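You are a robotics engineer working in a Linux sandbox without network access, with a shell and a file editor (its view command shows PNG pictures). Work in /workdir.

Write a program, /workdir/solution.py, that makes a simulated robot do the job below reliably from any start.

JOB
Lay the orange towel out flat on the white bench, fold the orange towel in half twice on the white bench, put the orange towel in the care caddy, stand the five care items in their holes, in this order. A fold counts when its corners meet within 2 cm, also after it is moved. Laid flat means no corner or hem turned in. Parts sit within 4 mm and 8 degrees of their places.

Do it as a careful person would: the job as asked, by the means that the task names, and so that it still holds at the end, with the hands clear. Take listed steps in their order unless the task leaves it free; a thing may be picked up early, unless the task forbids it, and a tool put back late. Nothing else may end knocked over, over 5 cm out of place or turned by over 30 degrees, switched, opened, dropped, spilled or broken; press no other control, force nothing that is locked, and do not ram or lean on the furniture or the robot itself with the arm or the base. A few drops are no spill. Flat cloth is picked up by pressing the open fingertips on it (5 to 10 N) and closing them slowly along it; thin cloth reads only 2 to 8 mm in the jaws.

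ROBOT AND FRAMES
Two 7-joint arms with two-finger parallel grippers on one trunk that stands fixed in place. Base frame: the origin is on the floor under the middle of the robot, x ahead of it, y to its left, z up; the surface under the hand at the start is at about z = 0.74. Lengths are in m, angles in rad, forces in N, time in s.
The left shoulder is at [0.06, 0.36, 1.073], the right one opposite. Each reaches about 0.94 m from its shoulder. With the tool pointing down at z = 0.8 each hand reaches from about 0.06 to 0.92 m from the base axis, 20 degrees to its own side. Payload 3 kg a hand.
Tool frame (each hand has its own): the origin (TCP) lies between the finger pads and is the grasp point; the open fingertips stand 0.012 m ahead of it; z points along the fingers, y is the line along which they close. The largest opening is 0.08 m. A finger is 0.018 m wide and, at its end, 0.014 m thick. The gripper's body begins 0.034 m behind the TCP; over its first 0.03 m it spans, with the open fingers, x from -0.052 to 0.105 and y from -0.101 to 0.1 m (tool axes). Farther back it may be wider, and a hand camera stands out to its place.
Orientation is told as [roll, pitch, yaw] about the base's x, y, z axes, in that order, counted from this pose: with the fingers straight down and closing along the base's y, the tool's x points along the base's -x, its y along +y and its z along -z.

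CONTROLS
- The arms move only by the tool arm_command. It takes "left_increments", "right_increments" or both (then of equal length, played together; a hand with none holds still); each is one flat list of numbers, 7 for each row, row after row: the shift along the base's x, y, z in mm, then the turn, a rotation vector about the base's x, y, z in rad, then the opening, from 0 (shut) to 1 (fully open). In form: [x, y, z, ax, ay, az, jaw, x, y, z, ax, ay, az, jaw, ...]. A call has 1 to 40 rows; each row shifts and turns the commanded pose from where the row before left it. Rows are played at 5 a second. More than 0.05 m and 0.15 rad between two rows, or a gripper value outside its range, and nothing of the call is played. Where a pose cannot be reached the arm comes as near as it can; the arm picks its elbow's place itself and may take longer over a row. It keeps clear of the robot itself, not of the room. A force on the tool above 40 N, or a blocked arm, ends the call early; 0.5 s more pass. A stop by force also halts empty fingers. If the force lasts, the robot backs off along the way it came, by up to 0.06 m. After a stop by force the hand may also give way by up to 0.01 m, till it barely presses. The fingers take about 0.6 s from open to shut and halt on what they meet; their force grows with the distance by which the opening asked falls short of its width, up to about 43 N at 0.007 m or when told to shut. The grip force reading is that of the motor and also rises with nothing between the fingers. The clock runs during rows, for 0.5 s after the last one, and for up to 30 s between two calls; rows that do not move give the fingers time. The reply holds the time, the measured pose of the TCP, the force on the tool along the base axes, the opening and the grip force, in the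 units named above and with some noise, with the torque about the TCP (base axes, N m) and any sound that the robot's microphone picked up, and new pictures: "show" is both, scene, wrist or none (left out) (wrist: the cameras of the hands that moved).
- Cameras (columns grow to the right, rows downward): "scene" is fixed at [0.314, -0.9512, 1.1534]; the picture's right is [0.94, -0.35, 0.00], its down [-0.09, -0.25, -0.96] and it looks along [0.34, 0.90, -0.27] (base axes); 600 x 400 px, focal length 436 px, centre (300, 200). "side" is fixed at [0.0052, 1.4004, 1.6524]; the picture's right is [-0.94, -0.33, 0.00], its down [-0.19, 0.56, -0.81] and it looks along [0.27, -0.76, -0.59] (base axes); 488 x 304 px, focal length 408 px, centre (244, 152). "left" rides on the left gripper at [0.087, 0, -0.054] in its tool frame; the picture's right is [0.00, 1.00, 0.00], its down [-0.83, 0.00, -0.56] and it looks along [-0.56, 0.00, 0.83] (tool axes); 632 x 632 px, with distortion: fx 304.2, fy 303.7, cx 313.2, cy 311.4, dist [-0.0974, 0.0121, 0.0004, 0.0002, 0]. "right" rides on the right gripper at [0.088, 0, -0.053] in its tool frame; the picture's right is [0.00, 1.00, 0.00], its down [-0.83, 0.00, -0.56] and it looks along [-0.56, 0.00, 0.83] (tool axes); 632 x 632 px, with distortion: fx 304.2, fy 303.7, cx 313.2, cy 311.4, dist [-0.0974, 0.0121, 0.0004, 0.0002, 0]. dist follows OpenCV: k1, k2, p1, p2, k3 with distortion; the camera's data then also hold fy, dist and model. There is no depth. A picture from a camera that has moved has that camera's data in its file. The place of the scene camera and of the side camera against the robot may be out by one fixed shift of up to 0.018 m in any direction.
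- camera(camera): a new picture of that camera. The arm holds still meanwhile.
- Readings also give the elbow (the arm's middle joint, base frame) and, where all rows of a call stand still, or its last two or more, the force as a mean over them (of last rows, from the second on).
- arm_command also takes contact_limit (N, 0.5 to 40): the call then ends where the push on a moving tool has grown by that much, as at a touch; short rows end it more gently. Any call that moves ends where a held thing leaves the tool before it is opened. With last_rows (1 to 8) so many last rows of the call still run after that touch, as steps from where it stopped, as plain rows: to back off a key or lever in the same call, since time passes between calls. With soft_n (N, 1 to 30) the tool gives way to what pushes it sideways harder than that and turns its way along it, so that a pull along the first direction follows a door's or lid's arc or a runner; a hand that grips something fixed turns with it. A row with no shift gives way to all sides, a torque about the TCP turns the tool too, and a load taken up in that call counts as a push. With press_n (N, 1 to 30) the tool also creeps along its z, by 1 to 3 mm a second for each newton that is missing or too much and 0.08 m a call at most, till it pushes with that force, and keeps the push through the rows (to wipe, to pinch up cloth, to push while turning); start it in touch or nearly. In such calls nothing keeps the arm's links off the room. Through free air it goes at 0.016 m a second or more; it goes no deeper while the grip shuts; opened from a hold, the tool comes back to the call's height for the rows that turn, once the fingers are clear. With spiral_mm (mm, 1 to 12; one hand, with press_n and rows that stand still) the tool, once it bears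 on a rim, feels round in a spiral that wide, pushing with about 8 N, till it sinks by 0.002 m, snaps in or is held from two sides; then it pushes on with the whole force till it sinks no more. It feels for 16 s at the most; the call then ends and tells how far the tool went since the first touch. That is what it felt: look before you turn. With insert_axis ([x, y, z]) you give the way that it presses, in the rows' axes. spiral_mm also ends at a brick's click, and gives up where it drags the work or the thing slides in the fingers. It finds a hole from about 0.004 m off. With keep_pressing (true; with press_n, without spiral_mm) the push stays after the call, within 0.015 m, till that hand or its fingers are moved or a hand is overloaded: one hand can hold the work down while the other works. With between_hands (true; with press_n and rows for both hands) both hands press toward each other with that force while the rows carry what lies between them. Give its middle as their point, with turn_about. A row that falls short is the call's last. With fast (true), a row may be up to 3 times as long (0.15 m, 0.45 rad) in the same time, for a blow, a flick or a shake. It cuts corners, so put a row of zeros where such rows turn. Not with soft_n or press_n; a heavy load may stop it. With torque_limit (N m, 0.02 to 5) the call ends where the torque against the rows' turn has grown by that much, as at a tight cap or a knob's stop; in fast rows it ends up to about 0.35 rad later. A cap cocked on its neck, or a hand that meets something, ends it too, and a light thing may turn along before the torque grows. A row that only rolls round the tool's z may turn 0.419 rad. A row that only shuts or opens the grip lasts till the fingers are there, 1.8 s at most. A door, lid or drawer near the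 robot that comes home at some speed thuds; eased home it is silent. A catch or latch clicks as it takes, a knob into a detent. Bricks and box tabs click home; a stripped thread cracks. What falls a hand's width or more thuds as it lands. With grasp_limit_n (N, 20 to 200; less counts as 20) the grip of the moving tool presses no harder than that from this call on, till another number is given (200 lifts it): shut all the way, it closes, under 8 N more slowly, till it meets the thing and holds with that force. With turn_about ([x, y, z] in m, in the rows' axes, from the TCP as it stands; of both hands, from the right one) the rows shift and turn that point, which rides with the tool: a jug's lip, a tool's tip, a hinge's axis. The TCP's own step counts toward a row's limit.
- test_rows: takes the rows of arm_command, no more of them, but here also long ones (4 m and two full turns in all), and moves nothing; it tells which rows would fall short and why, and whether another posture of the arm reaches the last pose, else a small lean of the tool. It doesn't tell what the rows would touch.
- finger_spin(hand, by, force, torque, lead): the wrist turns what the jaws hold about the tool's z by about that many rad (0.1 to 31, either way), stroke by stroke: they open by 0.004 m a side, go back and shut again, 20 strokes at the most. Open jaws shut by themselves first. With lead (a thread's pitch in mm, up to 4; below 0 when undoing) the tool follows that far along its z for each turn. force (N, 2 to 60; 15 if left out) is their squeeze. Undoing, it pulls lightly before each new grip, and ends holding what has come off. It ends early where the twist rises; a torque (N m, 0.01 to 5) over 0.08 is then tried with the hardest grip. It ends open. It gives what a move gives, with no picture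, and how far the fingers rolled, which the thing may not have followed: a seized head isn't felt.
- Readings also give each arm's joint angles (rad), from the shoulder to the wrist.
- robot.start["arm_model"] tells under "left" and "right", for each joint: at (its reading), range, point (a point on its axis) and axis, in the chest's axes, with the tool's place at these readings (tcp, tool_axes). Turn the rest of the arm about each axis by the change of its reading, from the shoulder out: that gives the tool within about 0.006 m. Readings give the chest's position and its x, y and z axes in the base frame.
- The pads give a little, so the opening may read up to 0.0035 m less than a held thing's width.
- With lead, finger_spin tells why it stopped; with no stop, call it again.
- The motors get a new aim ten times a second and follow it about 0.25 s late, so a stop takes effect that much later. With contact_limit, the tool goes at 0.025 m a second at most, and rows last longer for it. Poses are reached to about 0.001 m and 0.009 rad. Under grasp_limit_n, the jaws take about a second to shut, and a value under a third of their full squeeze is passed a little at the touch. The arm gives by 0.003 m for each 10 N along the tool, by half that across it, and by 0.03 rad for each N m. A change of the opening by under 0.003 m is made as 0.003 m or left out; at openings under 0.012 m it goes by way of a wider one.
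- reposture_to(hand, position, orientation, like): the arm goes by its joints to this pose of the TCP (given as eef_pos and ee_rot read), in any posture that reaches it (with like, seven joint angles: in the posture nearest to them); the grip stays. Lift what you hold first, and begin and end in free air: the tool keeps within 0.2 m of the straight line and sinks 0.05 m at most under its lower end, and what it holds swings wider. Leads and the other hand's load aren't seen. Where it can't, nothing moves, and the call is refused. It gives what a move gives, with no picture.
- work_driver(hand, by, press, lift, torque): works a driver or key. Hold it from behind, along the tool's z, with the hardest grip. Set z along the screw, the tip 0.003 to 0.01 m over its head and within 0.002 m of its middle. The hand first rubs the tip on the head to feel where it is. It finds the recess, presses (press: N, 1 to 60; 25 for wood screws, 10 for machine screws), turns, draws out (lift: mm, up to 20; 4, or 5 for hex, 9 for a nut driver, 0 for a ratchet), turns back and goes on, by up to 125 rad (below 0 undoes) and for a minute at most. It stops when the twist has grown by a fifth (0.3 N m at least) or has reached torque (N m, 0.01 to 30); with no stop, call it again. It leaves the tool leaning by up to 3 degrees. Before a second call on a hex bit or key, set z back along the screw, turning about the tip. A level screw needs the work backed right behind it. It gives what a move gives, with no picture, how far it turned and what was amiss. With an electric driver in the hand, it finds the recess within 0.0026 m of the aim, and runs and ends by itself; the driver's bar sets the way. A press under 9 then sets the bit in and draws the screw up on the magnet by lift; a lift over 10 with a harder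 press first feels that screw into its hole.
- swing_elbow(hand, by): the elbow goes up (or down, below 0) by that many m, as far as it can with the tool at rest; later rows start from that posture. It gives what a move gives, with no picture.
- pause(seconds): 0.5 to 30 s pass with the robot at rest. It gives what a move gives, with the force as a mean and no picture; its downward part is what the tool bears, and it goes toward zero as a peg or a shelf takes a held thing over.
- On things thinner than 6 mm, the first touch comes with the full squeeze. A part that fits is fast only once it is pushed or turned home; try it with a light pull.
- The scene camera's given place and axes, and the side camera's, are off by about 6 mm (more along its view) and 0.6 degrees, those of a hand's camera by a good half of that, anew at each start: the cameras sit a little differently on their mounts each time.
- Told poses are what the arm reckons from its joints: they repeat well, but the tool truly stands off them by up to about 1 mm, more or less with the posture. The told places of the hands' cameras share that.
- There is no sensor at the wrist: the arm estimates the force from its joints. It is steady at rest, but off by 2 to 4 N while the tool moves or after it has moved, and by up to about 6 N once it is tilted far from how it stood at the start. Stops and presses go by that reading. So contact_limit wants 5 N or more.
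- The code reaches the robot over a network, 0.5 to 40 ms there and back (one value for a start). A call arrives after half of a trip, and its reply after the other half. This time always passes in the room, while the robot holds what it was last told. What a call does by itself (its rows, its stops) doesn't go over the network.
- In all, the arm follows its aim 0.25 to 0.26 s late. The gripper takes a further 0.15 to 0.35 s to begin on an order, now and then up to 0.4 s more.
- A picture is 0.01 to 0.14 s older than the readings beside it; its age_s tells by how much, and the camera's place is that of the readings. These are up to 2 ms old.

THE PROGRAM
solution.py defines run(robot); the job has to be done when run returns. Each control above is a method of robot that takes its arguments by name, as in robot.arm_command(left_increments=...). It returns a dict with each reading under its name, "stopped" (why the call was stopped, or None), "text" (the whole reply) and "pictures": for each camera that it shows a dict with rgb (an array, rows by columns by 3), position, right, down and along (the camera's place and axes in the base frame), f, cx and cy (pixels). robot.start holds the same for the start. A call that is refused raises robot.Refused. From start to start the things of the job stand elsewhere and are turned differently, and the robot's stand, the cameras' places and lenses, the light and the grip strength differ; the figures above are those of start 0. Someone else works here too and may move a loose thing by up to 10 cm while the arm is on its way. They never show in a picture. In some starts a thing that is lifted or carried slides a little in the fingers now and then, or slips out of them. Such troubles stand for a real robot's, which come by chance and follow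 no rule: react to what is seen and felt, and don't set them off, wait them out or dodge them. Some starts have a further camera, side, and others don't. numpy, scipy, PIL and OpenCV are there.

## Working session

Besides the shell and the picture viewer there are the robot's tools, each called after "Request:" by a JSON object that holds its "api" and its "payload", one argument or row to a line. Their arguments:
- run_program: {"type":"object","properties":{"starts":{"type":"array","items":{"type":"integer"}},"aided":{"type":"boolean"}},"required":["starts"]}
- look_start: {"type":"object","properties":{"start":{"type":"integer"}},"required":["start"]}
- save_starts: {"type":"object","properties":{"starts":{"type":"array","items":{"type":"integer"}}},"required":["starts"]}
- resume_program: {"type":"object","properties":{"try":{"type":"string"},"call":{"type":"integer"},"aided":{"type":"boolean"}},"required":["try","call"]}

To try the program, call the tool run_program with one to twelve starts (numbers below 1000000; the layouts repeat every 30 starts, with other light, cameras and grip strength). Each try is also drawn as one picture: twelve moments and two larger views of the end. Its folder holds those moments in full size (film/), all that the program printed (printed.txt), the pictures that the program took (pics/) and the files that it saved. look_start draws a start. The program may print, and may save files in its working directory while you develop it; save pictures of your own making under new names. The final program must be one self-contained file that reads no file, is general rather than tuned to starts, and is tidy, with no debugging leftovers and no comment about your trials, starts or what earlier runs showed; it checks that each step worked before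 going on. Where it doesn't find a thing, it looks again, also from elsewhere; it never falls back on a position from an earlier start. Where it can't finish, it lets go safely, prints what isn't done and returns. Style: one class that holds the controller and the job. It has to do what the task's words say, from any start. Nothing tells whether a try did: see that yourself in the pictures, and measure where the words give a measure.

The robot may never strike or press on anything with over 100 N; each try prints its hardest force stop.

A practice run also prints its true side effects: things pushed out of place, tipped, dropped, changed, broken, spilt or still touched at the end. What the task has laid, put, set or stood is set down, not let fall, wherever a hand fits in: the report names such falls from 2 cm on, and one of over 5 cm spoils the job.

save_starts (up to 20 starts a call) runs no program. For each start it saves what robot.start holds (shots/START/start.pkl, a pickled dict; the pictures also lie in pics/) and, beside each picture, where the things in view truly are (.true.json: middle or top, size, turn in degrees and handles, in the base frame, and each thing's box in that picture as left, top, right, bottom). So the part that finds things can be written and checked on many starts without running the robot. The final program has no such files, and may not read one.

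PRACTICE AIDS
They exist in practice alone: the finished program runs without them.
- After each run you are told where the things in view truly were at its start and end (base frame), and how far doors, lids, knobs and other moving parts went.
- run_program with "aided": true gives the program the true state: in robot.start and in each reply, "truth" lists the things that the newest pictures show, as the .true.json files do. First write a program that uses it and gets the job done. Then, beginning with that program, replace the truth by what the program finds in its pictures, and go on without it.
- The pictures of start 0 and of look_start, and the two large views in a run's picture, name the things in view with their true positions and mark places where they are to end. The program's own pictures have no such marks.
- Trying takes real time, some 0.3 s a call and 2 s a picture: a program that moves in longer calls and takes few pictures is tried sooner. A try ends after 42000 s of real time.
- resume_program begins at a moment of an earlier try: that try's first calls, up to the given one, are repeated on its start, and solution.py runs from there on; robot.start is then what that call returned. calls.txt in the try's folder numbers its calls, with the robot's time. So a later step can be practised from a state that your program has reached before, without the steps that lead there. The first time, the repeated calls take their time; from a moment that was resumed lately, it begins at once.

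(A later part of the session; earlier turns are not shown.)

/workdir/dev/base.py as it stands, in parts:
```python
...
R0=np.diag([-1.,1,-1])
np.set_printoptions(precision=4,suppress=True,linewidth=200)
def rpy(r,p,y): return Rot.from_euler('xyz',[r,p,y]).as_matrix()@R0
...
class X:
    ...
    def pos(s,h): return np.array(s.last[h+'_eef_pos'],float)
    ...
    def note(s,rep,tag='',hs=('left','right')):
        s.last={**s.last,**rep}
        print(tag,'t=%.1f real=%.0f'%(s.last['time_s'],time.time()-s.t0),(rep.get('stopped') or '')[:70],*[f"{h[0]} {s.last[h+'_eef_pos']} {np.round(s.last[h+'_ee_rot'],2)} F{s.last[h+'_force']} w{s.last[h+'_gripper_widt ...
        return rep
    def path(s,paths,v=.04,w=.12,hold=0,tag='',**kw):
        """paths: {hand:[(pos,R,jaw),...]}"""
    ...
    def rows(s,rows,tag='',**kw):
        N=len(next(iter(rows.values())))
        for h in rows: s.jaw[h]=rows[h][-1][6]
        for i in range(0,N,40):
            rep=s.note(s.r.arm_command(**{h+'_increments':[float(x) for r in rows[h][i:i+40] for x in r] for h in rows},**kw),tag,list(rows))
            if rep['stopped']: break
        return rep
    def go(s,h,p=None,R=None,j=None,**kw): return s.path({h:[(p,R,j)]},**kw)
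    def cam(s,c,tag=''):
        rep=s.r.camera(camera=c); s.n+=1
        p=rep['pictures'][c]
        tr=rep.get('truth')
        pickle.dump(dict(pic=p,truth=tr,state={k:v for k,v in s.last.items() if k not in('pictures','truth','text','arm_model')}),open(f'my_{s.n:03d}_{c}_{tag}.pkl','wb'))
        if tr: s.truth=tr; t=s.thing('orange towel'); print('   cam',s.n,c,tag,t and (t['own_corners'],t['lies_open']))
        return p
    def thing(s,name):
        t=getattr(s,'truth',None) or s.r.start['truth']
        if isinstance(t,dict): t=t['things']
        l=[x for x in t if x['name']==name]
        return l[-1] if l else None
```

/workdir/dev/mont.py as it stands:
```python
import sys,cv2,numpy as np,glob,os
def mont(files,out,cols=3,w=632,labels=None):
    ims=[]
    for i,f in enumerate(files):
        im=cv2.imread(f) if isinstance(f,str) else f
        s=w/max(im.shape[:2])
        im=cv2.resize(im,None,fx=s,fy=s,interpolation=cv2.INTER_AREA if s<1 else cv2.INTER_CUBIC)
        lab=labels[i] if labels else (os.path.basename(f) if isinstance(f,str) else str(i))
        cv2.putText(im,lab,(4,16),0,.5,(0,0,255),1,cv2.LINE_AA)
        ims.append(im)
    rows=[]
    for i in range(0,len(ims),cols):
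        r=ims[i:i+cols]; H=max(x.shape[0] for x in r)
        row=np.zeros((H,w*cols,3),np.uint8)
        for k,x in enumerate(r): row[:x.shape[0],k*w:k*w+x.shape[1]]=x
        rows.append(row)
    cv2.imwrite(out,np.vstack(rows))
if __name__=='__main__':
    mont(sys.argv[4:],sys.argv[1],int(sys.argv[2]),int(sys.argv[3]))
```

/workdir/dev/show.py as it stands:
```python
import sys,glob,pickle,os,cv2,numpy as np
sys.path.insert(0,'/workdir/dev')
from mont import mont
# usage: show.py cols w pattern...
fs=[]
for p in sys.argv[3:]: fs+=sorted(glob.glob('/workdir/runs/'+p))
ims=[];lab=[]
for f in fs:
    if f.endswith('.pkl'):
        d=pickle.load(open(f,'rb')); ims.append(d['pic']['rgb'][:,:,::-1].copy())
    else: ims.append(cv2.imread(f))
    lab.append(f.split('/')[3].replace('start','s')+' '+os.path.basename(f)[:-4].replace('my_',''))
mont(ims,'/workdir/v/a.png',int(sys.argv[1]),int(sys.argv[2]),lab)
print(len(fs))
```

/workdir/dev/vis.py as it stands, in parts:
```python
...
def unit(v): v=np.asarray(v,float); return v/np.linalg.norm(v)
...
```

Request:
{"api": "run_program", "payload": {
  "starts": [0,7,2],
  "aided": true
}}

```text
start 0: the program ran to its end; ended at 119 s after 50 calls; force stops 0; side effects: none; picture: runs/005_start0/film.png
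truly, at the start (base frame, m): orange towel middle [0.44, -0.198, 0.761], its own corners [[0.451, -0.31, 0.747], [0.416, -0.243, 0.741], [0.533, -0.151, 0.754], [0.415, -0.204, 0.741]], 19% lying open; white bench top [0.64, 0.179, 0.74], turned 90.0 degrees; care caddy top [0.415, 0.154, 0.744], turned 90.0 degrees; green solution bottle middle [0.492, 0.349, 0.794], turned -90.0 degrees; mini whitener bottle middle [0.306, 0.349, 0.788], turned -90.0 degrees; round dauber brush middle [0.552, 0.349, 0.79], turned -90.0 degrees; suede eraser middle [0.428, 0.349, 0.779], turned -90.0 degrees; cedar block middle [0.366, 0.349, 0.775], turned -90.0 degrees; stock board middle [0.43, 0.349, 0.744], turned -90.0 degrees; care caddy middle [0.445, 0.154, 0.758], turned -90.0 degrees; folded grey shorts middle [0.436, 0.579, 0.764], turned -89.0 degrees; folded black shorts middle [0.428, 0.576, 0.748], turned -91.0 degrees
truly, at the end (base frame, m): orange towel middle [0.509, -0.065, 0.75], its own corners [[0.501, -0.262, 0.741], [0.475, -0.163, 0.749], [0.536, 0.041, 0.781], [0.573, -0.071, 0.747]], 39% lying open; white bench top [0.64, 0.179, 0.74], turned 90.0 degrees; care caddy top [0.415, 0.154, 0.744], turned 90.0 degrees; green solution bottle middle [0.492, 0.349, 0.794], turned -90.0 degrees; mini whitener bottle middle [0.306, 0.349, 0.788], turned -90.0 degrees; round dauber brush middle [0.552, 0.349, 0.79], turned -90.0 degrees; suede eraser middle [0.428, 0.349, 0.779], turned -90.0 degrees; cedar block middle [0.366, 0.349, 0.775], turned -90.0 degrees; stock board middle [0.43, 0.349, 0.744], turned -90.0 degrees; care caddy middle [0.445, 0.154, 0.758], turned -90.0 degrees; folded grey shorts middle [0.436, 0.579, 0.764], turned -89.0 degrees
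 0.971], [0.517, -0.005, 1.055], [0.576, -0.051, 0.834]], 0.15)
 t=77.8 real=209  r [0.3398, -0.3593, 0.7909] [-0.    0.   -1.57] F[-0.3, -1.0, 1.1] w0.0031 g43.0 l [0.3398, -0.0137, 0.7904] [-0.   0.  -0.7] F[0.2, -2.3, 2.5] w0.0026 g43.1
 t=79.3 real=213  r [0.3402, -0.3595, 0.7906] [-0.    0.   -1.58] F[0.9, -0.7, -0.3] w0.0478 g0.1
 t=83.3 real=221  r [0.34, -0.3598, 0.9108] [-0.    0.   -1.58] F[0.7, -0.9, 0.0] w0.0478 g0.0
 t=87.3 real=231  r [0.5793, -0.2597, 1.0806] [0.  0.3 0. ] F[-0.2, -0.6, -1.3] w0.0478 g0.1
   cam 9 right laid3 ([[0.457, -0.408, 0.741], [0.392, -0.353, 0.748], [0.317, -0.004, 0.795], [0.563, -0.061, 0.741]], 0.7)
   corner tip [ 0.5554 -0.058 ] ang 95 l 0.231 0.309 blunt 0.0033 far 2.219
 t=93.3 real=245  r [0.5302, -0.074, 0.7613] [-0.    0.    0.54] F[0.1, -1.9, 1.2] w0.0398 g0.1
pinch t=106.0 real=277  r [0.5297, -0.0738, 0.7535] [-0.   -0.    0.53] F[-2.0, -0.2, 7.2] w0.0031 g10.2
   cam 10 right pinched ([[0.462, -0.423, 0.729], [0.399, -0.347, 0.749], [0.317, -0.004, 0.795], [0.563, -0.053, 0.741]], 0.67)
lifted t=107.6 real=282  r [0.5294, -0.0746, 0.7809] [-0.    0.    0.53] F[-1.2, -1.2, -1.7] w0.0023 g6.7
 t=109.5 real=286  r [0.5297, -0.074, 0.8602] [-0.    0.    0.53] F[-1.0, -0.6, 0.2] w0.0023 g7.1 l [0.3392, -0.0138, 0.8372] [ 0.   0.  -0.7] F[-0.3, -0.4, -0.7] w0.0026 g43.0
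   cam 11 scene hangAC ([[0.473, -0.4, 0.741], [0.413, -0.317, 0.748], [0.317, -0.004, 0.841], [0.559, -0.072, 0.834]], 0.59)
   cam 12 side hangAC ([[0.473, -0.4, 0.741], [0.413, -0.317, 0.748], [0.317, -0.004, 0.841], [0.559, -0.072, 0.834]], 0.59)
 t=111.8 real=295 stopped in row 9 (right hand): the held thing left the tool; the comma r [0.5601, -0.2179, 0.9775] [ 0.   -0.    0.53] F[1.3, -1.2, -0.2] w0.0008 g0.1 l [0.5093, -0.0134, 0.9714] [-0.   0.  -0.7] F[-0.5, 0.9, 1.5] w0.0026 g42.9
 t=113.2 real=298  l [0.5093, -0.0135, 0.9715] [-0.   0.  -0.7] F[-0.7, 1.2, 1.6] w0.0396 g0.1 r [0.5601, -0.2176, 0.9774] [0.   0.   0.53] F[1.2, -0.8, -0.3] w0.0398 g0.0
 t=114.5 real=299  l [0.5092, -0.0135, 1.122] [-0.   0.  -0.7] F[0.3, -0.4, -1.1] w0.0396 g0.0 r [0.5605, -0.2181, 1.1282] [-0.   -0.    0.53] F[1.6, -1.3, -1.2] w0.0398 g0.1
 t=116.8 real=300  l [0.4002, 0.3001, 1.1002] [-0.  -0.  -0.7] F[-1.0, -0.7, -1.2] w0.0396 g0.1
 t=118.6 real=301  r [0.4898, -0.1445, 1.0796] [-0.   0.3 -0. ] F[1.0, -0.8, 0.3] w0.0398 g0.0
   cam 13 right flat ([[0.501, -0.262, 0.741], [0.475, -0.163, 0.749], [0.536, 0.041, 0.781], [0.573, -0.071, 0.747]], 0.39)

start 7: the program ran to its end; ended at 121 s after 60 calls; force stops 0; side effects: none; picture: runs/005_start7/film.png
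truly, at the start (base frame, m): orange towel middle [0.521, -0.251, 0.764], its own corners [[0.569, -0.359, 0.744], [0.511, -0.312, 0.741], [0.572, -0.198, 0.745], [0.501, -0.292, 0.741]], 19% lying open; white bench top [0.64, 0.079, 0.74], turned 90.0 degrees; care caddy top [0.415, 0.054, 0.744], turned 90.0 degrees; green solution bottle middle [0.492, 0.249, 0.794], turned -90.0 degrees; mini whitener bottle middle [0.306, 0.249, 0.788], turned -90.0 degrees; round dauber brush middle [0.552, 0.249, 0.79], turned -90.0 degrees; suede eraser middle [0.416, 0.247, 0.779], turned 123.0 degrees; cedar block middle [0.366, 0.249, 0.775], turned -90.0 degrees; stock board middle [0.43, 0.249, 0.744], turned -90.0 degrees; care caddy middle [0.445, 0.054, 0.758], turned -90.0 degrees; folded grey shorts middle [0.436, 0.479, 0.764], turned -89.0 degrees; folded black shorts middle [0.428, 0.476, 0.748], turned -91.0 degrees
truly, at the end (base frame, m): orange towel middle [0.348, -0.275, 0.753], its own corners [[0.276, -0.151, 0.741], [0.348, -0.148, 0.741], [0.416, -0.406, 0.745], [0.431, -0.333, 0.744]], 28% lying open; white bench top [0.64, 0.079, 0.74], turned 90.0 degrees; care caddy top [0.415, 0.054, 0.744], turned 90.0 degrees; green solution bottle middle [0.492, 0.249, 0.794], turned -90.0 degrees; mini whitener bottle middle [0.306, 0.249, 0.788], turned -90.0 degrees; round dauber brush middle [0.552, 0.249, 0.79], turned -90.0 degrees; suede eraser middle [0.416, 0.247, 0.779], turned 123.0 degrees; cedar block middle [0.366, 0.249, 0.775], turned -90.0 degrees; stock board middle [0.43, 0.249, 0.744], turned -90.0 degrees; folded grey shorts middle [0.436, 0.479, 0.764], turned -89.0 degrees; folded black shorts middle [0.428, 0.476, 0.748], turned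 -91.0 degrees; care caddy middle [0.445, 0.054, 0.758], turned -90.0 degrees
 -0.21, 0.781], [0.524, -0.219, 0.802]], 0.1)
   cam 10 side hangAQ ([[0.472, -0.174, 1.103], [0.554, -0.222, 1.054], [0.493, -0.21, 0.781], [0.525, -0.219, 0.802]], 0.1)
 t=83.8 real=209  r [0.3397, -0.4007, 0.79] [0.   0.26 0.  ] F[1.1, -0.2, 0.6] w0.0 g17.1 l [0.3399, -0.1143, 0.7906] [ 0.01 -0.13 -0.83] F[2.1, -0.5, 1.6] w0.0022 g21.0
 t=85.3 real=214  r [0.3395, -0.4009, 0.7902] [0.   0.26 0.  ] F[0.9, -0.2, -0.1] w0.048 g0.0
 t=86.5 real=218  r [0.3391, -0.4006, 0.9095] [0.   0.25 0.  ] F[1.2, -2.2, 0.3] w0.048 g0.0
 t=88.6 real=226  r [0.5802, -0.3605, 1.0809] [ 0.   0.3 -0. ] F[-0.4, -0.5, -1.2] w0.048 g0.0
   cam 11 right laid3 ([[0.327, -0.153, 0.741], [0.434, -0.263, 0.741], [0.509, -0.203, 0.741], [0.55, -0.186, 0.741]], 0.33)
   corner tip [ 0.6166 -0.193 ] ang 119 l 0.075 0.066 blunt 0.0026 far 2.278
 t=91.3 real=234  r [0.5878, -0.1864, 0.7617] [-0.    0.   -0.22] F[-0.8, -1.2, 1.1] w0.04 g0.1
pinch t=99.8 real=256  r [0.5879, -0.1852, 0.756] [ 0.   -0.   -0.22] F[0.6, 0.4, 7.1] w0.0025 g7.8
   cam 12 right pinched ([[0.327, -0.15, 0.741], [0.432, -0.264, 0.741], [0.506, -0.207, 0.741], [0.546, -0.192, 0.741]], 0.31)
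lifted t=101.4 real=261  r [0.587, -0.1865, 0.7837] [ 0.    0.   -0.22] F[-0.7, -1.0, 0.8] w0.002 g6.7
 t=105.1 real=272  r [0.5702, -0.3694, 1.0991] [-0.  0.  0.] F[-1.0, -0.7, 0.8] w0.002 g6.9 l [0.5698, -0.1136, 1.1003] [ 0.01 -0.12 -0.83] F[0.4, 0.9, 0.8] w0.0022 g21.3
   cam 13 scene hangAC ([[0.512, -0.093, 1.031], [0.516, -0.136, 0.952], [0.534, -0.405, 0.94], [0.582, -0.372, 0.958]], 0.17)
   cam 14 side hangAC ([[0.512, -0.093, 1.031], [0.515, -0.136, 0.952], [0.529, -0.409, 0.941], [0.581, -0.368, 0.958]], 0.18)
 t=111.1 real=292  r [0.3408, -0.3685, 0.766] [-0.  0.  0.] F[1.7, 0.9, 3.7] w0.002 g6.8 l [0.3403, -0.1137, 0.765] [ 0.01 -0.13 -0.83] F[0.6, 1.1, 1.0] w0.0022 g21.2
 t=112.6 real=296  l [0.3404, -0.1136, 0.7649] [ 0.01 -0.13 -0.83] F[0.5, 1.0, 0.6] w0.0403 g0.0 r [0.3405, -0.3689, 0.7657] [-0.  0.  0.] F[0.3, -0.4, 2.1] w0.04 g0.0
 t=115.9 real=303  l [0.3398, -0.1133, 0.9147] [ 0.01 -0.13 -0.83] F[0.6, -0.5, -0.5] w0.0403 g0.2 r [0.3407, -0.3687, 0.9154] [ 0. -0.  0.] F[1.3, -1.4, 0.8] w0.04 g0.1
 t=118.8 real=305  l [0.3992, 0.2993, 1.0988] [ 0.   -0.13 -0.83] F[0.1, -0.8, 1.0] w0.0403 g0.0
 t=120.9 real=306  r [0.4899, -0.2445, 1.0806] [-0.   0.3 -0. ] F[-0.7, -0.4, 2.1] w0.04 g0.0
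   cam 15 right flat ([[0.276, -0.151, 0.741], [0.348, -0.148, 0.741], [0.416, -0.406, 0.745], [0.431, -0.333, 0.744]], 0.28)

start 2: the program ran to its end; ended at 150 s after 70 calls; force stops 0; side effects: none; picture: runs/005_start2/film.png
truly, at the start (base frame, m): orange towel middle [0.547, -0.396, 0.761], its own corners [[0.556, -0.505, 0.747], [0.524, -0.436, 0.741], [0.602, -0.331, 0.771], [0.499, -0.419, 0.741]], 24% lying open; white bench top [0.69, -0.021, 0.74], turned 90.0 degrees; care caddy top [0.465, -0.046, 0.744], turned 90.0 degrees; green solution bottle middle [0.542, 0.149, 0.794], turned -90.0 degrees; mini whitener bottle middle [0.356, 0.149, 0.788], turned -90.0 degrees; round dauber brush middle [0.602, 0.149, 0.79], turned -90.0 degrees; suede eraser middle [0.491, 0.152, 0.779], turned -153.0 degrees; cedar block middle [0.416, 0.149, 0.775], turned -90.0 degrees; stock board middle [0.48, 0.149, 0.744], turned -90.0 degrees; care caddy middle [0.495, -0.046, 0.758], turned -90.0 degrees; folded grey shorts middle [0.486, 0.379, 0.764], turned -89.0 degrees; folded black shorts middle [0.478, 0.376, 0.748], turned -91.0 degrees; blue work shorts middle [0.912, 0.333, 0.768], its own corners (two of the hem, then the upper outer ends) [[0.957, 0.286, 0.741], [0.944, 0.395, 0.741], [0.962, 0.384, 0.764], [1.0, 0.332, 0.743]], the middle of its top edge [0.919, 0.423, 0.776], 24% lying open
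truly, at the end (base frame, m): orange towel middle [0.376, -0.408, 0.753], its own corners [[0.395, -0.51, 0.748], [0.494, -0.46, 0.743], [0.34, -0.187, 0.752], [0.449, -0.368, 0.741]], 33% lying open; white bench top [0.69, -0.021, 0.74], turned 90.0 degrees; care caddy top [0.465, -0.046, 0.744], turned 90.0 degrees; green solution bottle middle [0.542, 0.149, 0.794], turned -90.0 degrees; mini whitener bottle middle [0.356, 0.149, 0.788], turned -90.0 degrees; round dauber brush middle [0.602, 0.149, 0.79], turned -90.0 degrees; suede eraser middle [0.491, 0.152, 0.779], turned -153.0 degrees; cedar block middle [0.416, 0.149, 0.775], turned -90.0 degrees; folded grey shorts middle [0.486, 0.379, 0.764], turned -89.0 degrees; folded black shorts middle [0.478, 0.376, 0.748], turned -91.0 degrees; stock board middle [0.48, 0.149, 0.744], turned -90.0 degrees; care caddy middle [0.495, -0.046, 0.758], turned -90.0 degrees
59]], 0.15)
   cam 12 side hangAQ ([[0.603, -0.272, 0.745], [0.463, -0.165, 0.763], [0.458, -0.219, 1.09], [0.452, -0.287, 0.859]], 0.14)
 t=113.0 real=260  r [0.3601, -0.5004, 0.7906] [0.06 0.19 0.59] F[0.6, -0.2, 0.9] w0.0 g30.5 l [0.3602, -0.2139, 0.7909] [-0.   -0.01 -0.71] F[-2.3, -0.9, 1.3] w0.0027 g27.6
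 t=114.3 real=263  r [0.3601, -0.5005, 0.7906] [0.06 0.19 0.59] F[0.3, -1.1, 0.4] w0.0478 g0.1
 t=115.4 real=265  r [0.3606, -0.5006, 0.9113] [0.05 0.18 0.59] F[1.0, -1.6, 0.4] w0.0478 g0.1
 t=117.3 real=270  r [0.5792, -0.46, 1.0797] [ 0.   0.3 -0. ] F[0.3, 1.0, -1.2] w0.0478 g0.2
   cam 13 right laid3 ([[0.597, -0.271, 0.75], [0.41, -0.173, 0.742], [0.35, -0.184, 0.785], [0.498, -0.238, 0.745]], 0.24)
   corner tip [ 0.5978 -0.2823] ang 116 l 0.030 0.045 blunt 0.0083 far 2.240
 t=120.0 real=277  r [0.5691, -0.2943, 0.7615] [-0.   -0.    0.38] F[0.5, -1.4, 2.2] w0.0398 g0.0
pinch t=128.1 real=299  r [0.57, -0.2942, 0.7569] [0.   0.   0.38] F[-1.0, -0.9, 6.8] w0.0071 g5.0
   cam 14 right pinched ([[0.596, -0.289, 0.76], [0.414, -0.176, 0.742], [0.351, -0.185, 0.785], [0.496, -0.243, 0.745]], 0.24)
lifted t=129.7 real=305  r [0.5698, -0.294, 0.7838] [0.   0.   0.38] F[0.8, -1.6, -0.7] w0.0024 g40.3
 t=133.2 real=318  r [0.589, -0.4645, 1.0999] [-0. -0.  0.] F[2.5, 10.8, 0.1] w0.0024 g40.7 l [0.5712, -0.2168, 1.0996] [-0.01 -0.01 -0.72] F[-1.1, -12.2, 0.2] w0.0029 g28.5
   cam 15 scene hangAC ([[0.618, -0.465, 1.099], [0.595, -0.453, 0.892], [0.557, -0.187, 1.091], [0.564, -0.371, 0.901]], 0.13)
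   cam 16 side hangAC ([[0.618, -0.465, 1.099], [0.595, -0.454, 0.892], [0.558, -0.187, 1.091], [0.564, -0.371, 0.901]], 0.13)
 t=137.5 real=333  r [0.3615, -0.4672, 0.7672] [ 0. -0.  0.] F[2.4, 14.2, 5.0] w0.0024 g40.4 l [0.3617, -0.2172, 0.7677] [-0.01 -0.01 -0.72] F[-3.0, -14.5, -0.5] w0.0029 g28.8
 t=140.2 real=341  l [0.3617, -0.224, 0.7699] [-0.02 -0.02 -0.73] F[-0.1, -0.1, -0.3] w0.0398 g0.0 r [0.3623, -0.4635, 0.7691] [ 0.01 -0.   -0.  ] F[0.5, -0.9, 0.6] w0.0405 g0.1
 t=144.4 real=351  l [0.3627, -0.2103, 0.9154] [-0.   -0.01 -0.7 ] F[0.2, -0.4, 0.2] w0.0398 g0.1 r [0.3601, -0.4736, 0.9137] [-0.  0.  0.] F[-1.0, -2.8, -1.1] w0.0405 g0.0
 t=147.7 real=353  l [0.3998, 0.2987, 1.0998] [-0.01 -0.01 -0.7 ] F[-0.1, -1.8, -1.2] w0.0398 g0.1
 t=149.7 real=355  r [0.5092, -0.3442, 1.0812] [-0.01  0.3  -0.  ] F[2.1, -0.4, -0.1] w0.0405 g0.0
   cam 17 right flat ([[0.395, -0.51, 0.748], [0.494, -0.46, 0.743], [0.34, -0.187, 0.752], [0.449, -0.368, 0.741]], 0.33)
```

```bash
cd /workdir; for s in 0 7 2; do echo == $s; grep -E "pinch|lifted|corner|dq|stopped" runs/005_start$s/printed.txt | grep -v "cam " | cut -c1-150; done; python3 dev/show.py 5 380 '005_start0/my_00[2-7]*' '005_start0/my_009*' '005_start0/my_010*' '005_start7/my_00[2-9]*'  '005_start2/my_00[2-9]*' '005_start2/my_010*'
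```

```text
== 0
   corner tip [ 0.5511 -0.2259] ang 77 l 0.243 0.087 blunt 0.0018 far 0.232
pinch t=46.0 real=106  l [0.5753, -0.2082, 0.754] [-0.01  0.    0.65] F[1.7, 0.1, 7.4] w0.0068 g4.2
lifted t=47.6 real=111  l [0.5745, -0.207, 0.7797] [-0.01  0.    0.65] F[-1.4, -1.2, -1.5] w0.0027 g43.5
   corner tip [ 0.6343 -0.23  ] ang 86 l 0.033 0.030 blunt 0.0011 far 0.355
pinch t=68.4 real=174  r [0.6048, -0.2335, 0.7541] [ 0.   -0.   -0.77] F[-0.7, -1.5, 7.2] w0.0032 g42.8
lifted t=70.0 real=181  r [0.6042, -0.2334, 0.7807] [ 0.   -0.   -0.77] F[-0.1, -0.6, -1.5] w0.0031 g43.1
dq 0.018000000000000002 D 0.36560771326655567
   corner tip [ 0.5554 -0.058 ] ang 95 l 0.231 0.309 blunt 0.0033 far 2.219
pinch t=106.0 real=277  r [0.5297, -0.0738, 0.7535] [-0.   -0.    0.53] F[-2.0, -0.2, 7.2] w0.0031 g10.2
lifted t=107.6 real=282  r [0.5294, -0.0746, 0.7809] [-0.    0.    0.53] F[-1.2, -1.2, -1.7] w0.0023 g6.7
 t=111.8 real=295 stopped in row 9 (right hand): the held thing left the tool; the comma r [0.5601, -0.2179, 0.9775] [ 0.   -0.    0.53] F[1.3, -1.2, 
== 7
   corner tip [ 0.4119 -0.2442] ang 138 l 0.039 0.039 blunt 0.0024 far 0.364
pinch t=34.2 real=91  r [0.4407, -0.2533, 0.7551] [ 0.01  0.   -0.31] F[0.8, 0.3, 5.8] w0.004 g25.4
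lifted t=35.8 real=96  r [0.44, -0.2539, 0.7828] [ 0.    0.01 -0.31] F[0.8, -0.9, -2.1] w0.004 g25.2
   corner tip [ 0.4725 -0.1694] ang 92 l 0.069 0.321 blunt 0.0037 far 0.318
pinch t=60.6 real=146  l [0.4911, -0.1939, 0.7547] [ 0.   -0.   -0.92] F[-0.1, 0.7, 6.6] w0.0025 g21.7
lifted t=62.2 real=151  l [0.4901, -0.1929, 0.7816] [ 0.   -0.   -0.92] F[-0.2, 1.5, -0.6] w0.0022 g20.9
   corner tip [ 0.7228 -0.015 ] ang 42 l 0.231 0.051 blunt 0.0038 far 0.430
pinch t=76.0 real=188  r [0.5989, -0.3109, 1.0331] [0.   0.26 0.  ] F[0.2, -0.2, 1.0] w0.0 g17.1
lifted t=77.6 real=192  r [0.599, -0.3115, 1.0628] [0.   0.26 0.  ] F[0.7, -1.9, 0.0] w0.0 g16.9
dq 0.11 D 0.3064718584144391
   corner tip [ 0.6166 -0.193 ] ang 119 l 0.075 0.066 blunt 0.0026 far 2.278
pinch t=99.8 real=256  r [0.5879, -0.1852, 0.756] [ 0.   -0.   -0.22] F[0.6, 0.4, 7.1] w0.0025 g7.8
lifted t=101.4 real=261  r [0.587, -0.1865, 0.7837] [ 0.    0.   -0.22] F[-0.7, -1.0, 0.8] w0.002 g6.7
== 2
   corner tip [ 0.4634 -0.2975] ang 49 l 0.042 0.030 blunt 0.0146 far 0.339
pinch t=38.1 real=91  r [0.4938, -0.2996, 0.7522] [ 0.    0.01 -0.08] F[-3.7, -1.2, 5.1] w0.0029 g7.5
lifted t=39.6 real=96  r [0.4932, -0.2995, 0.7799] [-0.    0.01 -0.08] F[-0.9, -1.0, 0.3] w0.0029 g7.8
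   corner tip [ 0.4421 -0.2644] ang 88 l 0.135 0.045 blunt 0.0042 far 0.368
pinch t=64.3 real=150  r [0.4717, -0.2694, 0.7551] [ 0.   -0.   -0.16] F[0.2, -1.2, 6.9] w0.0044 g9.6
lifted t=65.9 real=155  r [0.4709, -0.2701, 0.7816] [ 0.    0.   -0.16] F[-0.5, -0.2, 0.2] w0.0041 g7.8
   corner tip [ 0.5092 -0.2204] ang 88 l 0.063 0.063 blunt 0.0030 far 0.321
pinch t=91.0 real=204  l [0.5331, -0.2406, 0.7539] [-0.   -0.01 -0.7 ] F[-0.6, 1.2, 7.5] w0.0027 g27.6
lifted t=92.5 real=208  l [0.5319, -0.2398, 0.7794] [-0.   -0.   -0.71] F[-0.1, 0.5, -0.7] w0.0027 g27.5
   corner tip [ 0.6275 -0.1123] ang 75 l 0.030 0.159 blunt 0.0031 far 0.325
pinch t=105.8 real=241  r [0.5926, -0.3699, 0.9673] [0.06 0.19 0.59] F[0.6, -1.7, -0.7] w0.0 g30.2
lifted t=107.4 real=245  r [0.5923, -0.3698, 0.9975] [0.06 0.19 0.59] F[0.7, -1.8, 0.6] w0.0 g30.2
dq 0.11 D 0.3064718584144391
   corner tip [ 0.5978 -0.2823] ang 116 l 0.030 0.045 blunt 0.0083 far 2.240
pinch t=128.1 real=299  r [0.57, -0.2942, 0.7569] [0.   0.   0.38] F[-1.0, -0.9, 6.8] w0.0071 g5.0
lifted t=129.7 real=305  r [0.5698, -0.294, 0.7838] [0.   0.   0.38] F[0.8, -1.6, -0.7] w0.0024 g40.3
25
```

View /workdir/v/a.png

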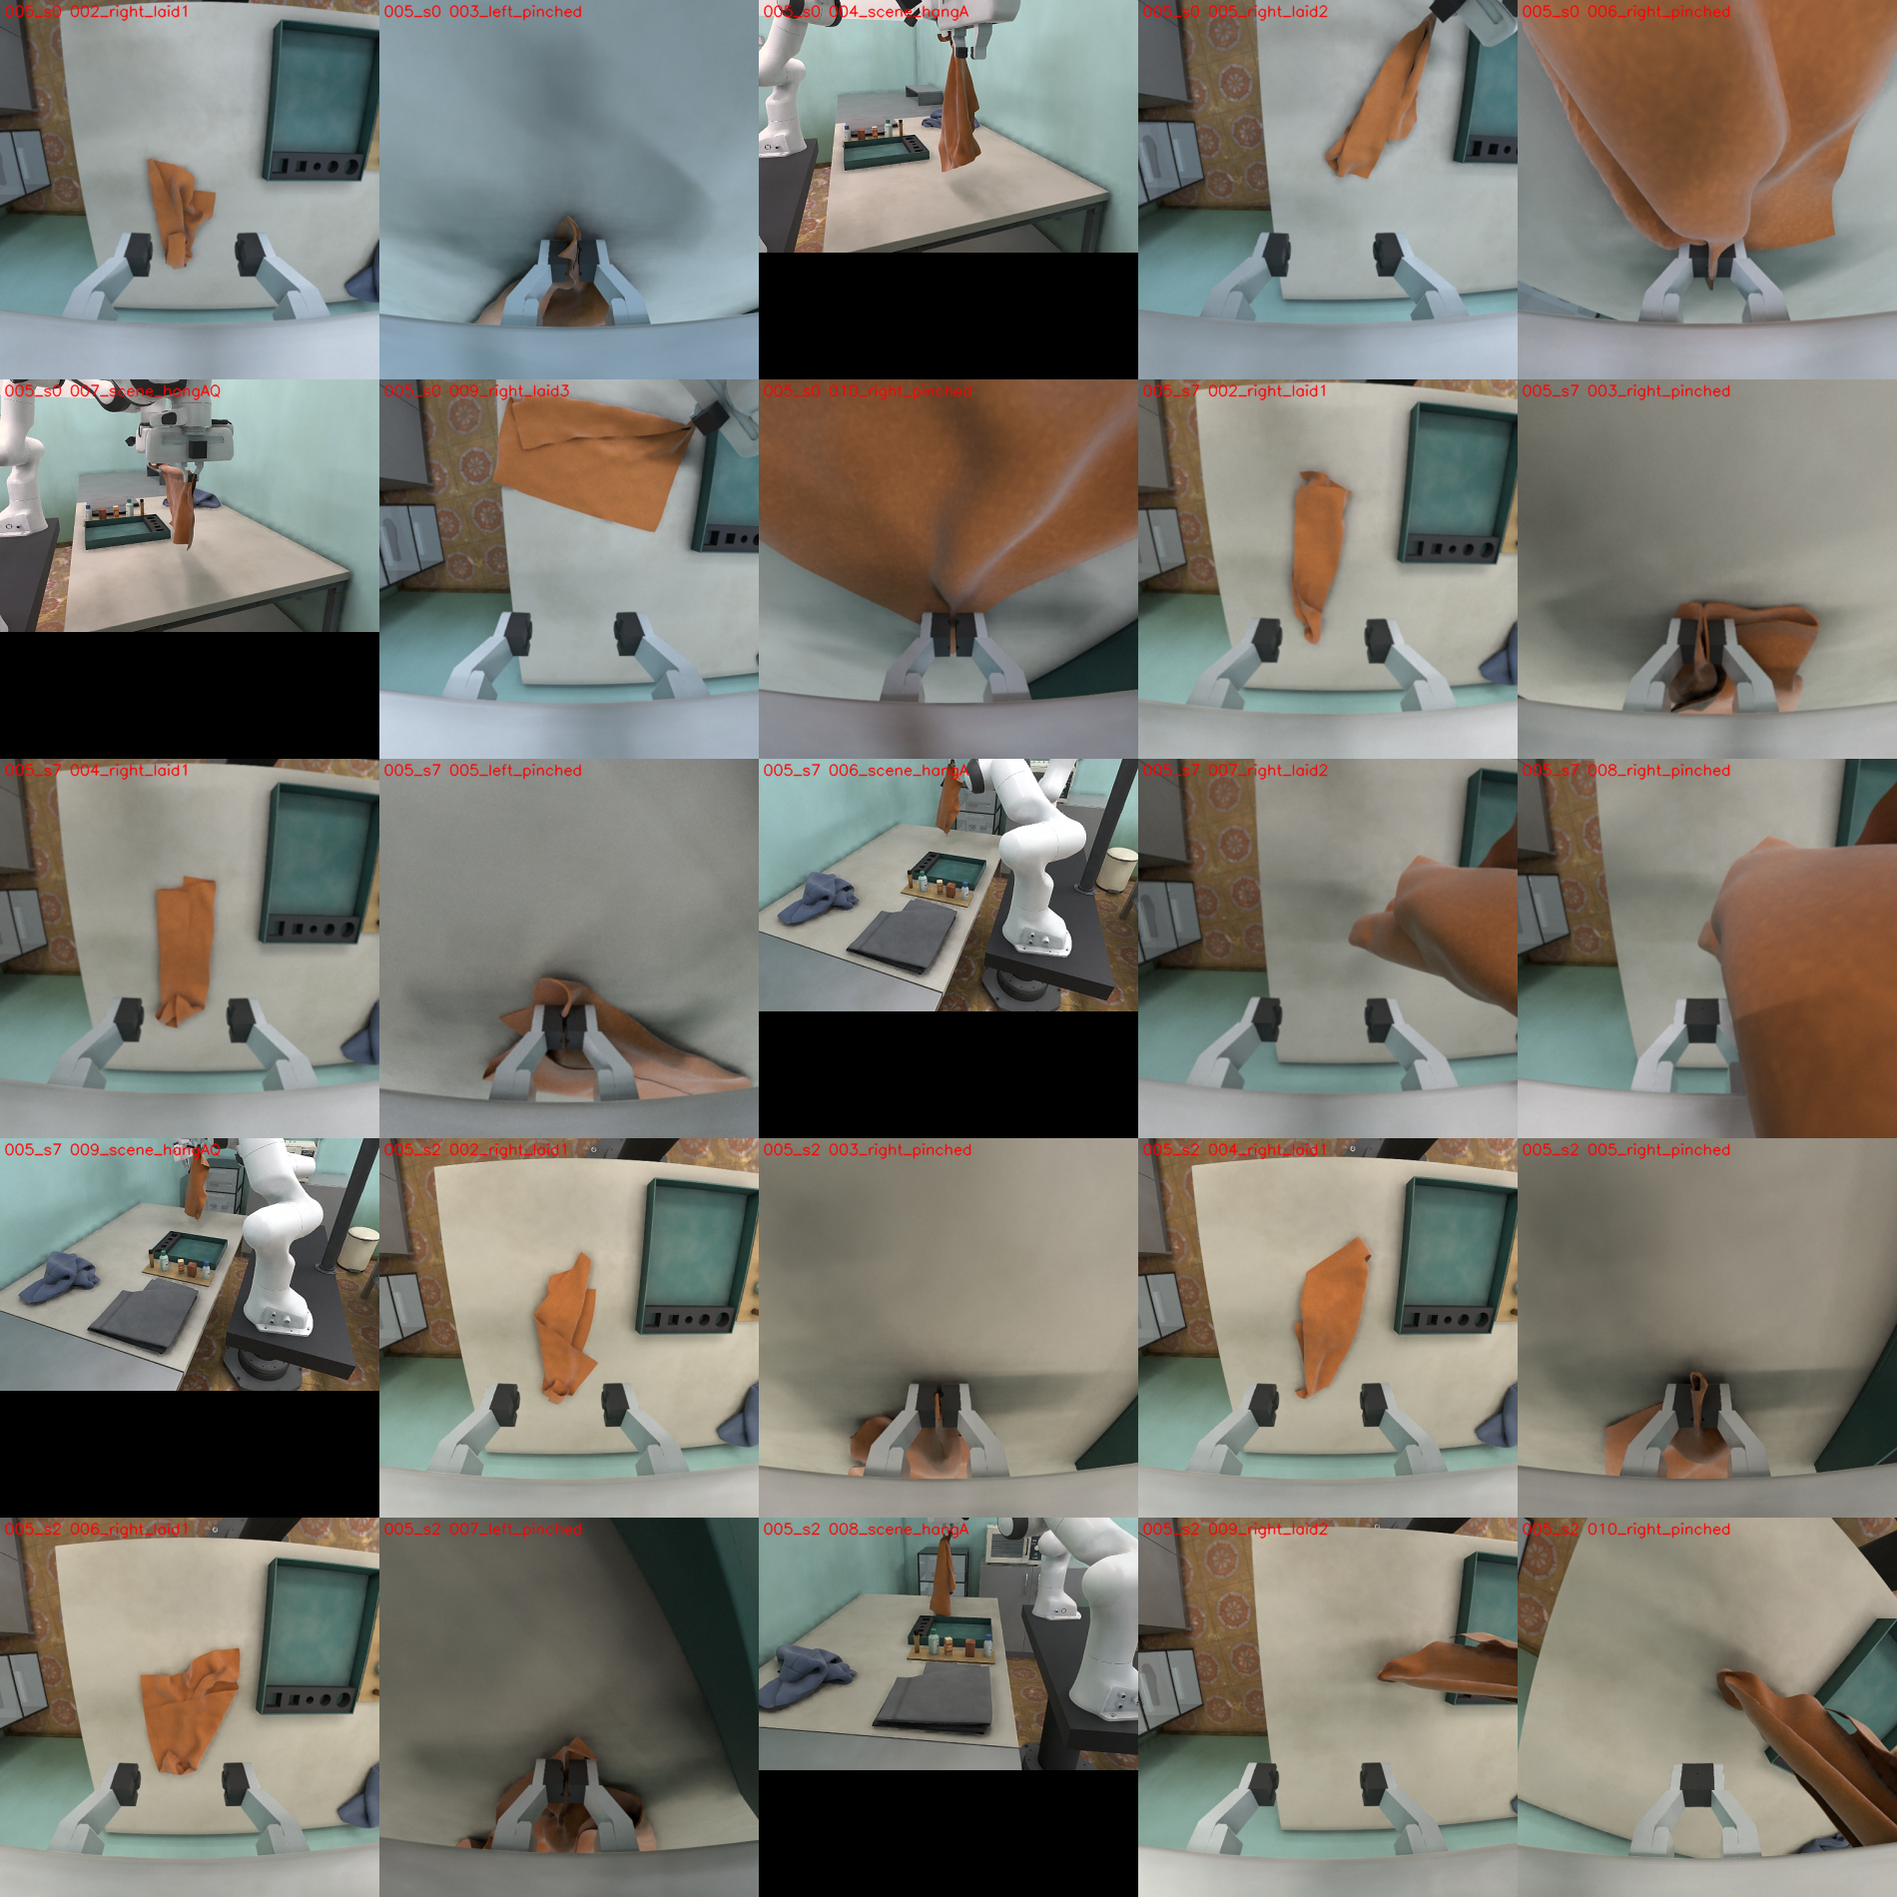

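```bash
cd /workdir; grep -n "" runs/005_start0/calls.txt | sed -n 30,42p; cd dev; python3 - <<'E'
s=open('base.py').read()
s=s.replace("np.set_printoptions","""LOG=open('log.txt','w')
import builtins
def print(*a,**k): k['flush']=True; builtins.print(*a,**k,file=LOG)
np.set_printoptions""",1)
open('base.py','w').write(s)
E
cat > e4.py <<'E'
def wrap(a): return (a+np.pi)%(2*np.pi)-np.pi
def near_yaw(axis,pref):
    y=np.arctan2(axis[1],axis[0])-np.pi/2
    return pref+wrap(2*(y-pref))/2
def pinch(x,h,p,yaw,op=.04,f=7,n=4):
    x.path({h:[([p[0],p[1],.84],rpy(0,0,yaw),op/.08),([p[0],p[1],.762],None,None)]})
    j=op/.08
    x.rows({h:[[0]*6+[j]]*4},press_n=f,tag='press')
    x.rows({h:[[0]*6+[k] for k in np.linspace(j,0,n+1)[1:]]+[[0]*7]*2},press_n=f,tag='pinch')
    x.cam(h,'pinched')
    x.go(h,x.pos(h)+[0,0,.02],v=.008,hold=1,tag='lifted')
    if x.last[h+'_gripper_force']<15:
        x.note(robot_.pause(seconds=2),'pause',[h])
        x.rows({h:[[0]*7]*4},grasp_limit_n=200,tag='limit')
    return x.last[h+'_gripper_width']>.0008
def run(robot):
    global robot_; robot_=robot
    x=X(robot)
    x.cam('right')
    c=np.array(x.thing('orange towel')['own_corners'])[:,:2]
    bis=unit(unit(c[0]-c[3])+unit(c[2]-c[3]))
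    g=c[3]+bis*.028
    pinch(x,'right',g,near_yaw([-bis[1],bis[0]],0),.035,n=1)
    yl=-.05; xe=.36; D=.225; xs=.68
    x.path({'right':[([*g,1.14],None,None),([xs,yl-D,1.14],rpy(0,0,.7),None)],'left':[([xe,yl,1.14],None,None),([xs,yl,1.14],None,None)]},hold=2)
    x.cam('scene','hangAC'); x.cam('side','hangAC')
    x.path({'right':[([xs,yl-D,1.06],None,None),([xe,yl-D,.765],None,None)],'left':[([xs,yl,1.06],None,None),([xe,yl,.765],None,None)]},v=.025)
    x.path({h:[(None,None,.5)] for h in('left','right')},hold=1)
    x.path({h:[(x.pos(h)+[0,0,.15],None,None)] for h in('left','right')})
    x.go('left',[.4,.3,1.1])
    x.go('right',[xe+.15,yl-.13,1.08],rpy(0,.3,0)); x.cam('right','flat')
E
cat base.py vis.py e4.py > ../solution.py
```

```text
30:30 73.9 s arm_command
31:31 74.0 s camera
32:32 74.0 s camera
33:33 77.8 s arm_command
34:34 79.3 s arm_command
35:35 83.3 s arm_command
36:36 87.3 s arm_command
37:37 87.4 s camera
38:38 93.3 s arm_command
39:39 106.0 s arm_command
40:40 106.1 s camera
41:41 107.6 s arm_command
42:42 109.5 s arm_command
```

Request:
{"api": "resume_program", "payload": {
  "try": "005_start0",
  "call": 37,
  "aided": true
}}

```text
start 0: the program ran to its end; ended at 118 s after 15 calls; force stops 0; side effects: none; picture: runs/006_start0/film.png
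truly, at the start (base frame, m): orange towel middle [0.44, -0.198, 0.761], its own corners [[0.451, -0.31, 0.747], [0.416, -0.243, 0.741], [0.533, -0.151, 0.754], [0.415, -0.204, 0.741]], 19% lying open; white bench top [0.64, 0.179, 0.74], turned 90.0 degrees; care caddy top [0.415, 0.154, 0.744], turned 90.0 degrees; green solution bottle middle [0.492, 0.349, 0.794], turned -90.0 degrees; mini whitener bottle middle [0.306, 0.349, 0.788], turned -90.0 degrees; round dauber brush middle [0.552, 0.349, 0.79], turned -90.0 degrees; suede eraser middle [0.428, 0.349, 0.779], turned -90.0 degrees; cedar block middle [0.366, 0.349, 0.775], turned -90.0 degrees; stock board middle [0.43, 0.349, 0.744], turned -90.0 degrees; care caddy middle [0.445, 0.154, 0.758], turned -90.0 degrees; folded grey shorts middle [0.436, 0.579, 0.764], turned -89.0 degrees; folded black shorts middle [0.428, 0.576, 0.748], turned -91.0 degrees
truly, at the end (base frame, m): orange towel middle [0.541, -0.075, 0.75], its own corners [[0.57, -0.219, 0.741], [0.582, -0.119, 0.742], [0.324, -0.083, 0.741], [0.584, -0.044, 0.763]], 34% lying open; white bench top [0.64, 0.179, 0.74], turned 90.0 degrees; care caddy top [0.415, 0.154, 0.744], turned 90.0 degrees; green solution bottle middle [0.492, 0.349, 0.794], turned -90.0 degrees; mini whitener bottle middle [0.306, 0.349, 0.788], turned -90.0 degrees; round dauber brush middle [0.552, 0.349, 0.79], turned -90.0 degrees; suede eraser middle [0.428, 0.349, 0.779], turned -90.0 degrees; cedar block middle [0.366, 0.349, 0.775], turned -90.0 degrees; stock board middle [0.43, 0.349, 0.744], turned -90.0 degrees; care caddy middle [0.445, 0.154, 0.758], turned -90.0 degrees; folded grey shorts middle [0.436, 0.579, 0.764], turned -89.0 degrees
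```

```bash
cd /workdir; cut -c1-200 runs/006_start0/log.txt;  python3 dev/show.py 3 500 '006_start0/my_00[1-7]*'
```

```text
   cam 1 right  ([[0.457, -0.408, 0.741], [0.392, -0.353, 0.748], [0.317, -0.004, 0.795], [0.563, -0.061, 0.741]], 0.7)
 t=93.0 real=13  r [0.5387, -0.0762, 0.7617] [-0.    0.    0.52] F[-0.4, 0.6, 0.2] w0.0348 g0.1
press t=94.3 real=16  r [0.5397, -0.0757, 0.7535] [-0.    0.    0.53] F[0.1, -1.0, 8.7] w0.0348 g0.0
pinch t=96.5 real=21  r [0.5394, -0.0756, 0.7536] [-0.    0.    0.53] F[-0.9, -1.8, 6.8] w0.0 g33.3
   cam 2 right pinched ([[0.462, -0.423, 0.728], [0.399, -0.348, 0.749], [0.317, -0.004, 0.795], [0.565, -0.057, 0.741]], 0.68)
lifted t=97.9 real=25  r [0.5388, -0.0766, 0.77] [-0.    0.    0.53] F[0.2, -1.2, 1.4] w0.0 g33.4
 t=100.3 real=30  r [0.5387, -0.0756, 0.8071] [-0.    0.    0.53] F[0.2, -0.8, -0.6] w0.0 g33.5 l [0.3396, -0.0141, 0.7944] [-0.   0.  -0.7] F[-1.3, -1.0, 0.2] w0.0026 g43.3
   cam 3 scene hangAC ([[0.462, -0.423, 0.728], [0.399, -0.348, 0.749], [0.317, -0.004, 0.799], [0.565, -0.051, 0.741]], 0.7)
   cam 4 side hangAC ([[0.462, -0.423, 0.728], [0.399, -0.348, 0.749], [0.317, -0.004, 0.799], [0.565, -0.051, 0.741]], 0.7)
 t=108.1 real=52  r [0.3599, -0.2753, 0.7659] [-0.    0.    0.53] F[0.3, -0.8, -1.1] w0.0 g32.9 l [0.3598, -0.0495, 0.7658] [ 0.   0.  -0.7] F[-1.2, 0.6, 0.4] w0.0026 g42.7
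 t=109.4 real=55  l [0.3596, -0.0496, 0.7658] [ 0.    0.   -0.71] F[-1.0, 0.7, 0.3] w0.0396 g0.0 r [0.3601, -0.2755, 0.766] [-0.    0.    0.53] F[0.4, -0.9, -1.0] w0.04 g0.0
 t=113.4 real=62  l [0.3595, -0.0496, 0.9153] [-0.    0.   -0.71] F[-0.8, 0.5, -1.2] w0.0396 g0.1 r [0.3603, -0.276, 0.915] [-0.    0.    0.53] F[0.9, -2.0, -0.5] w0.04 g0.0
 t=115.9 real=63  l [0.4003, 0.3, 1.1012] [-0.    0.   -0.71] F[-0.8, 0.4, -0.8] w0.0396 g0.0
 t=117.8 real=64  r [0.5101, -0.1801, 1.0803] [-0.   0.3 -0. ] F[0.8, -0.5, 0.2] w0.04 g0.1
   cam 5 right flat ([[0.57, -0.219, 0.741], [0.582, -0.119, 0.742], [0.324, -0.083, 0.741], [0.584, -0.044, 0.763]], 0.34)
5
```

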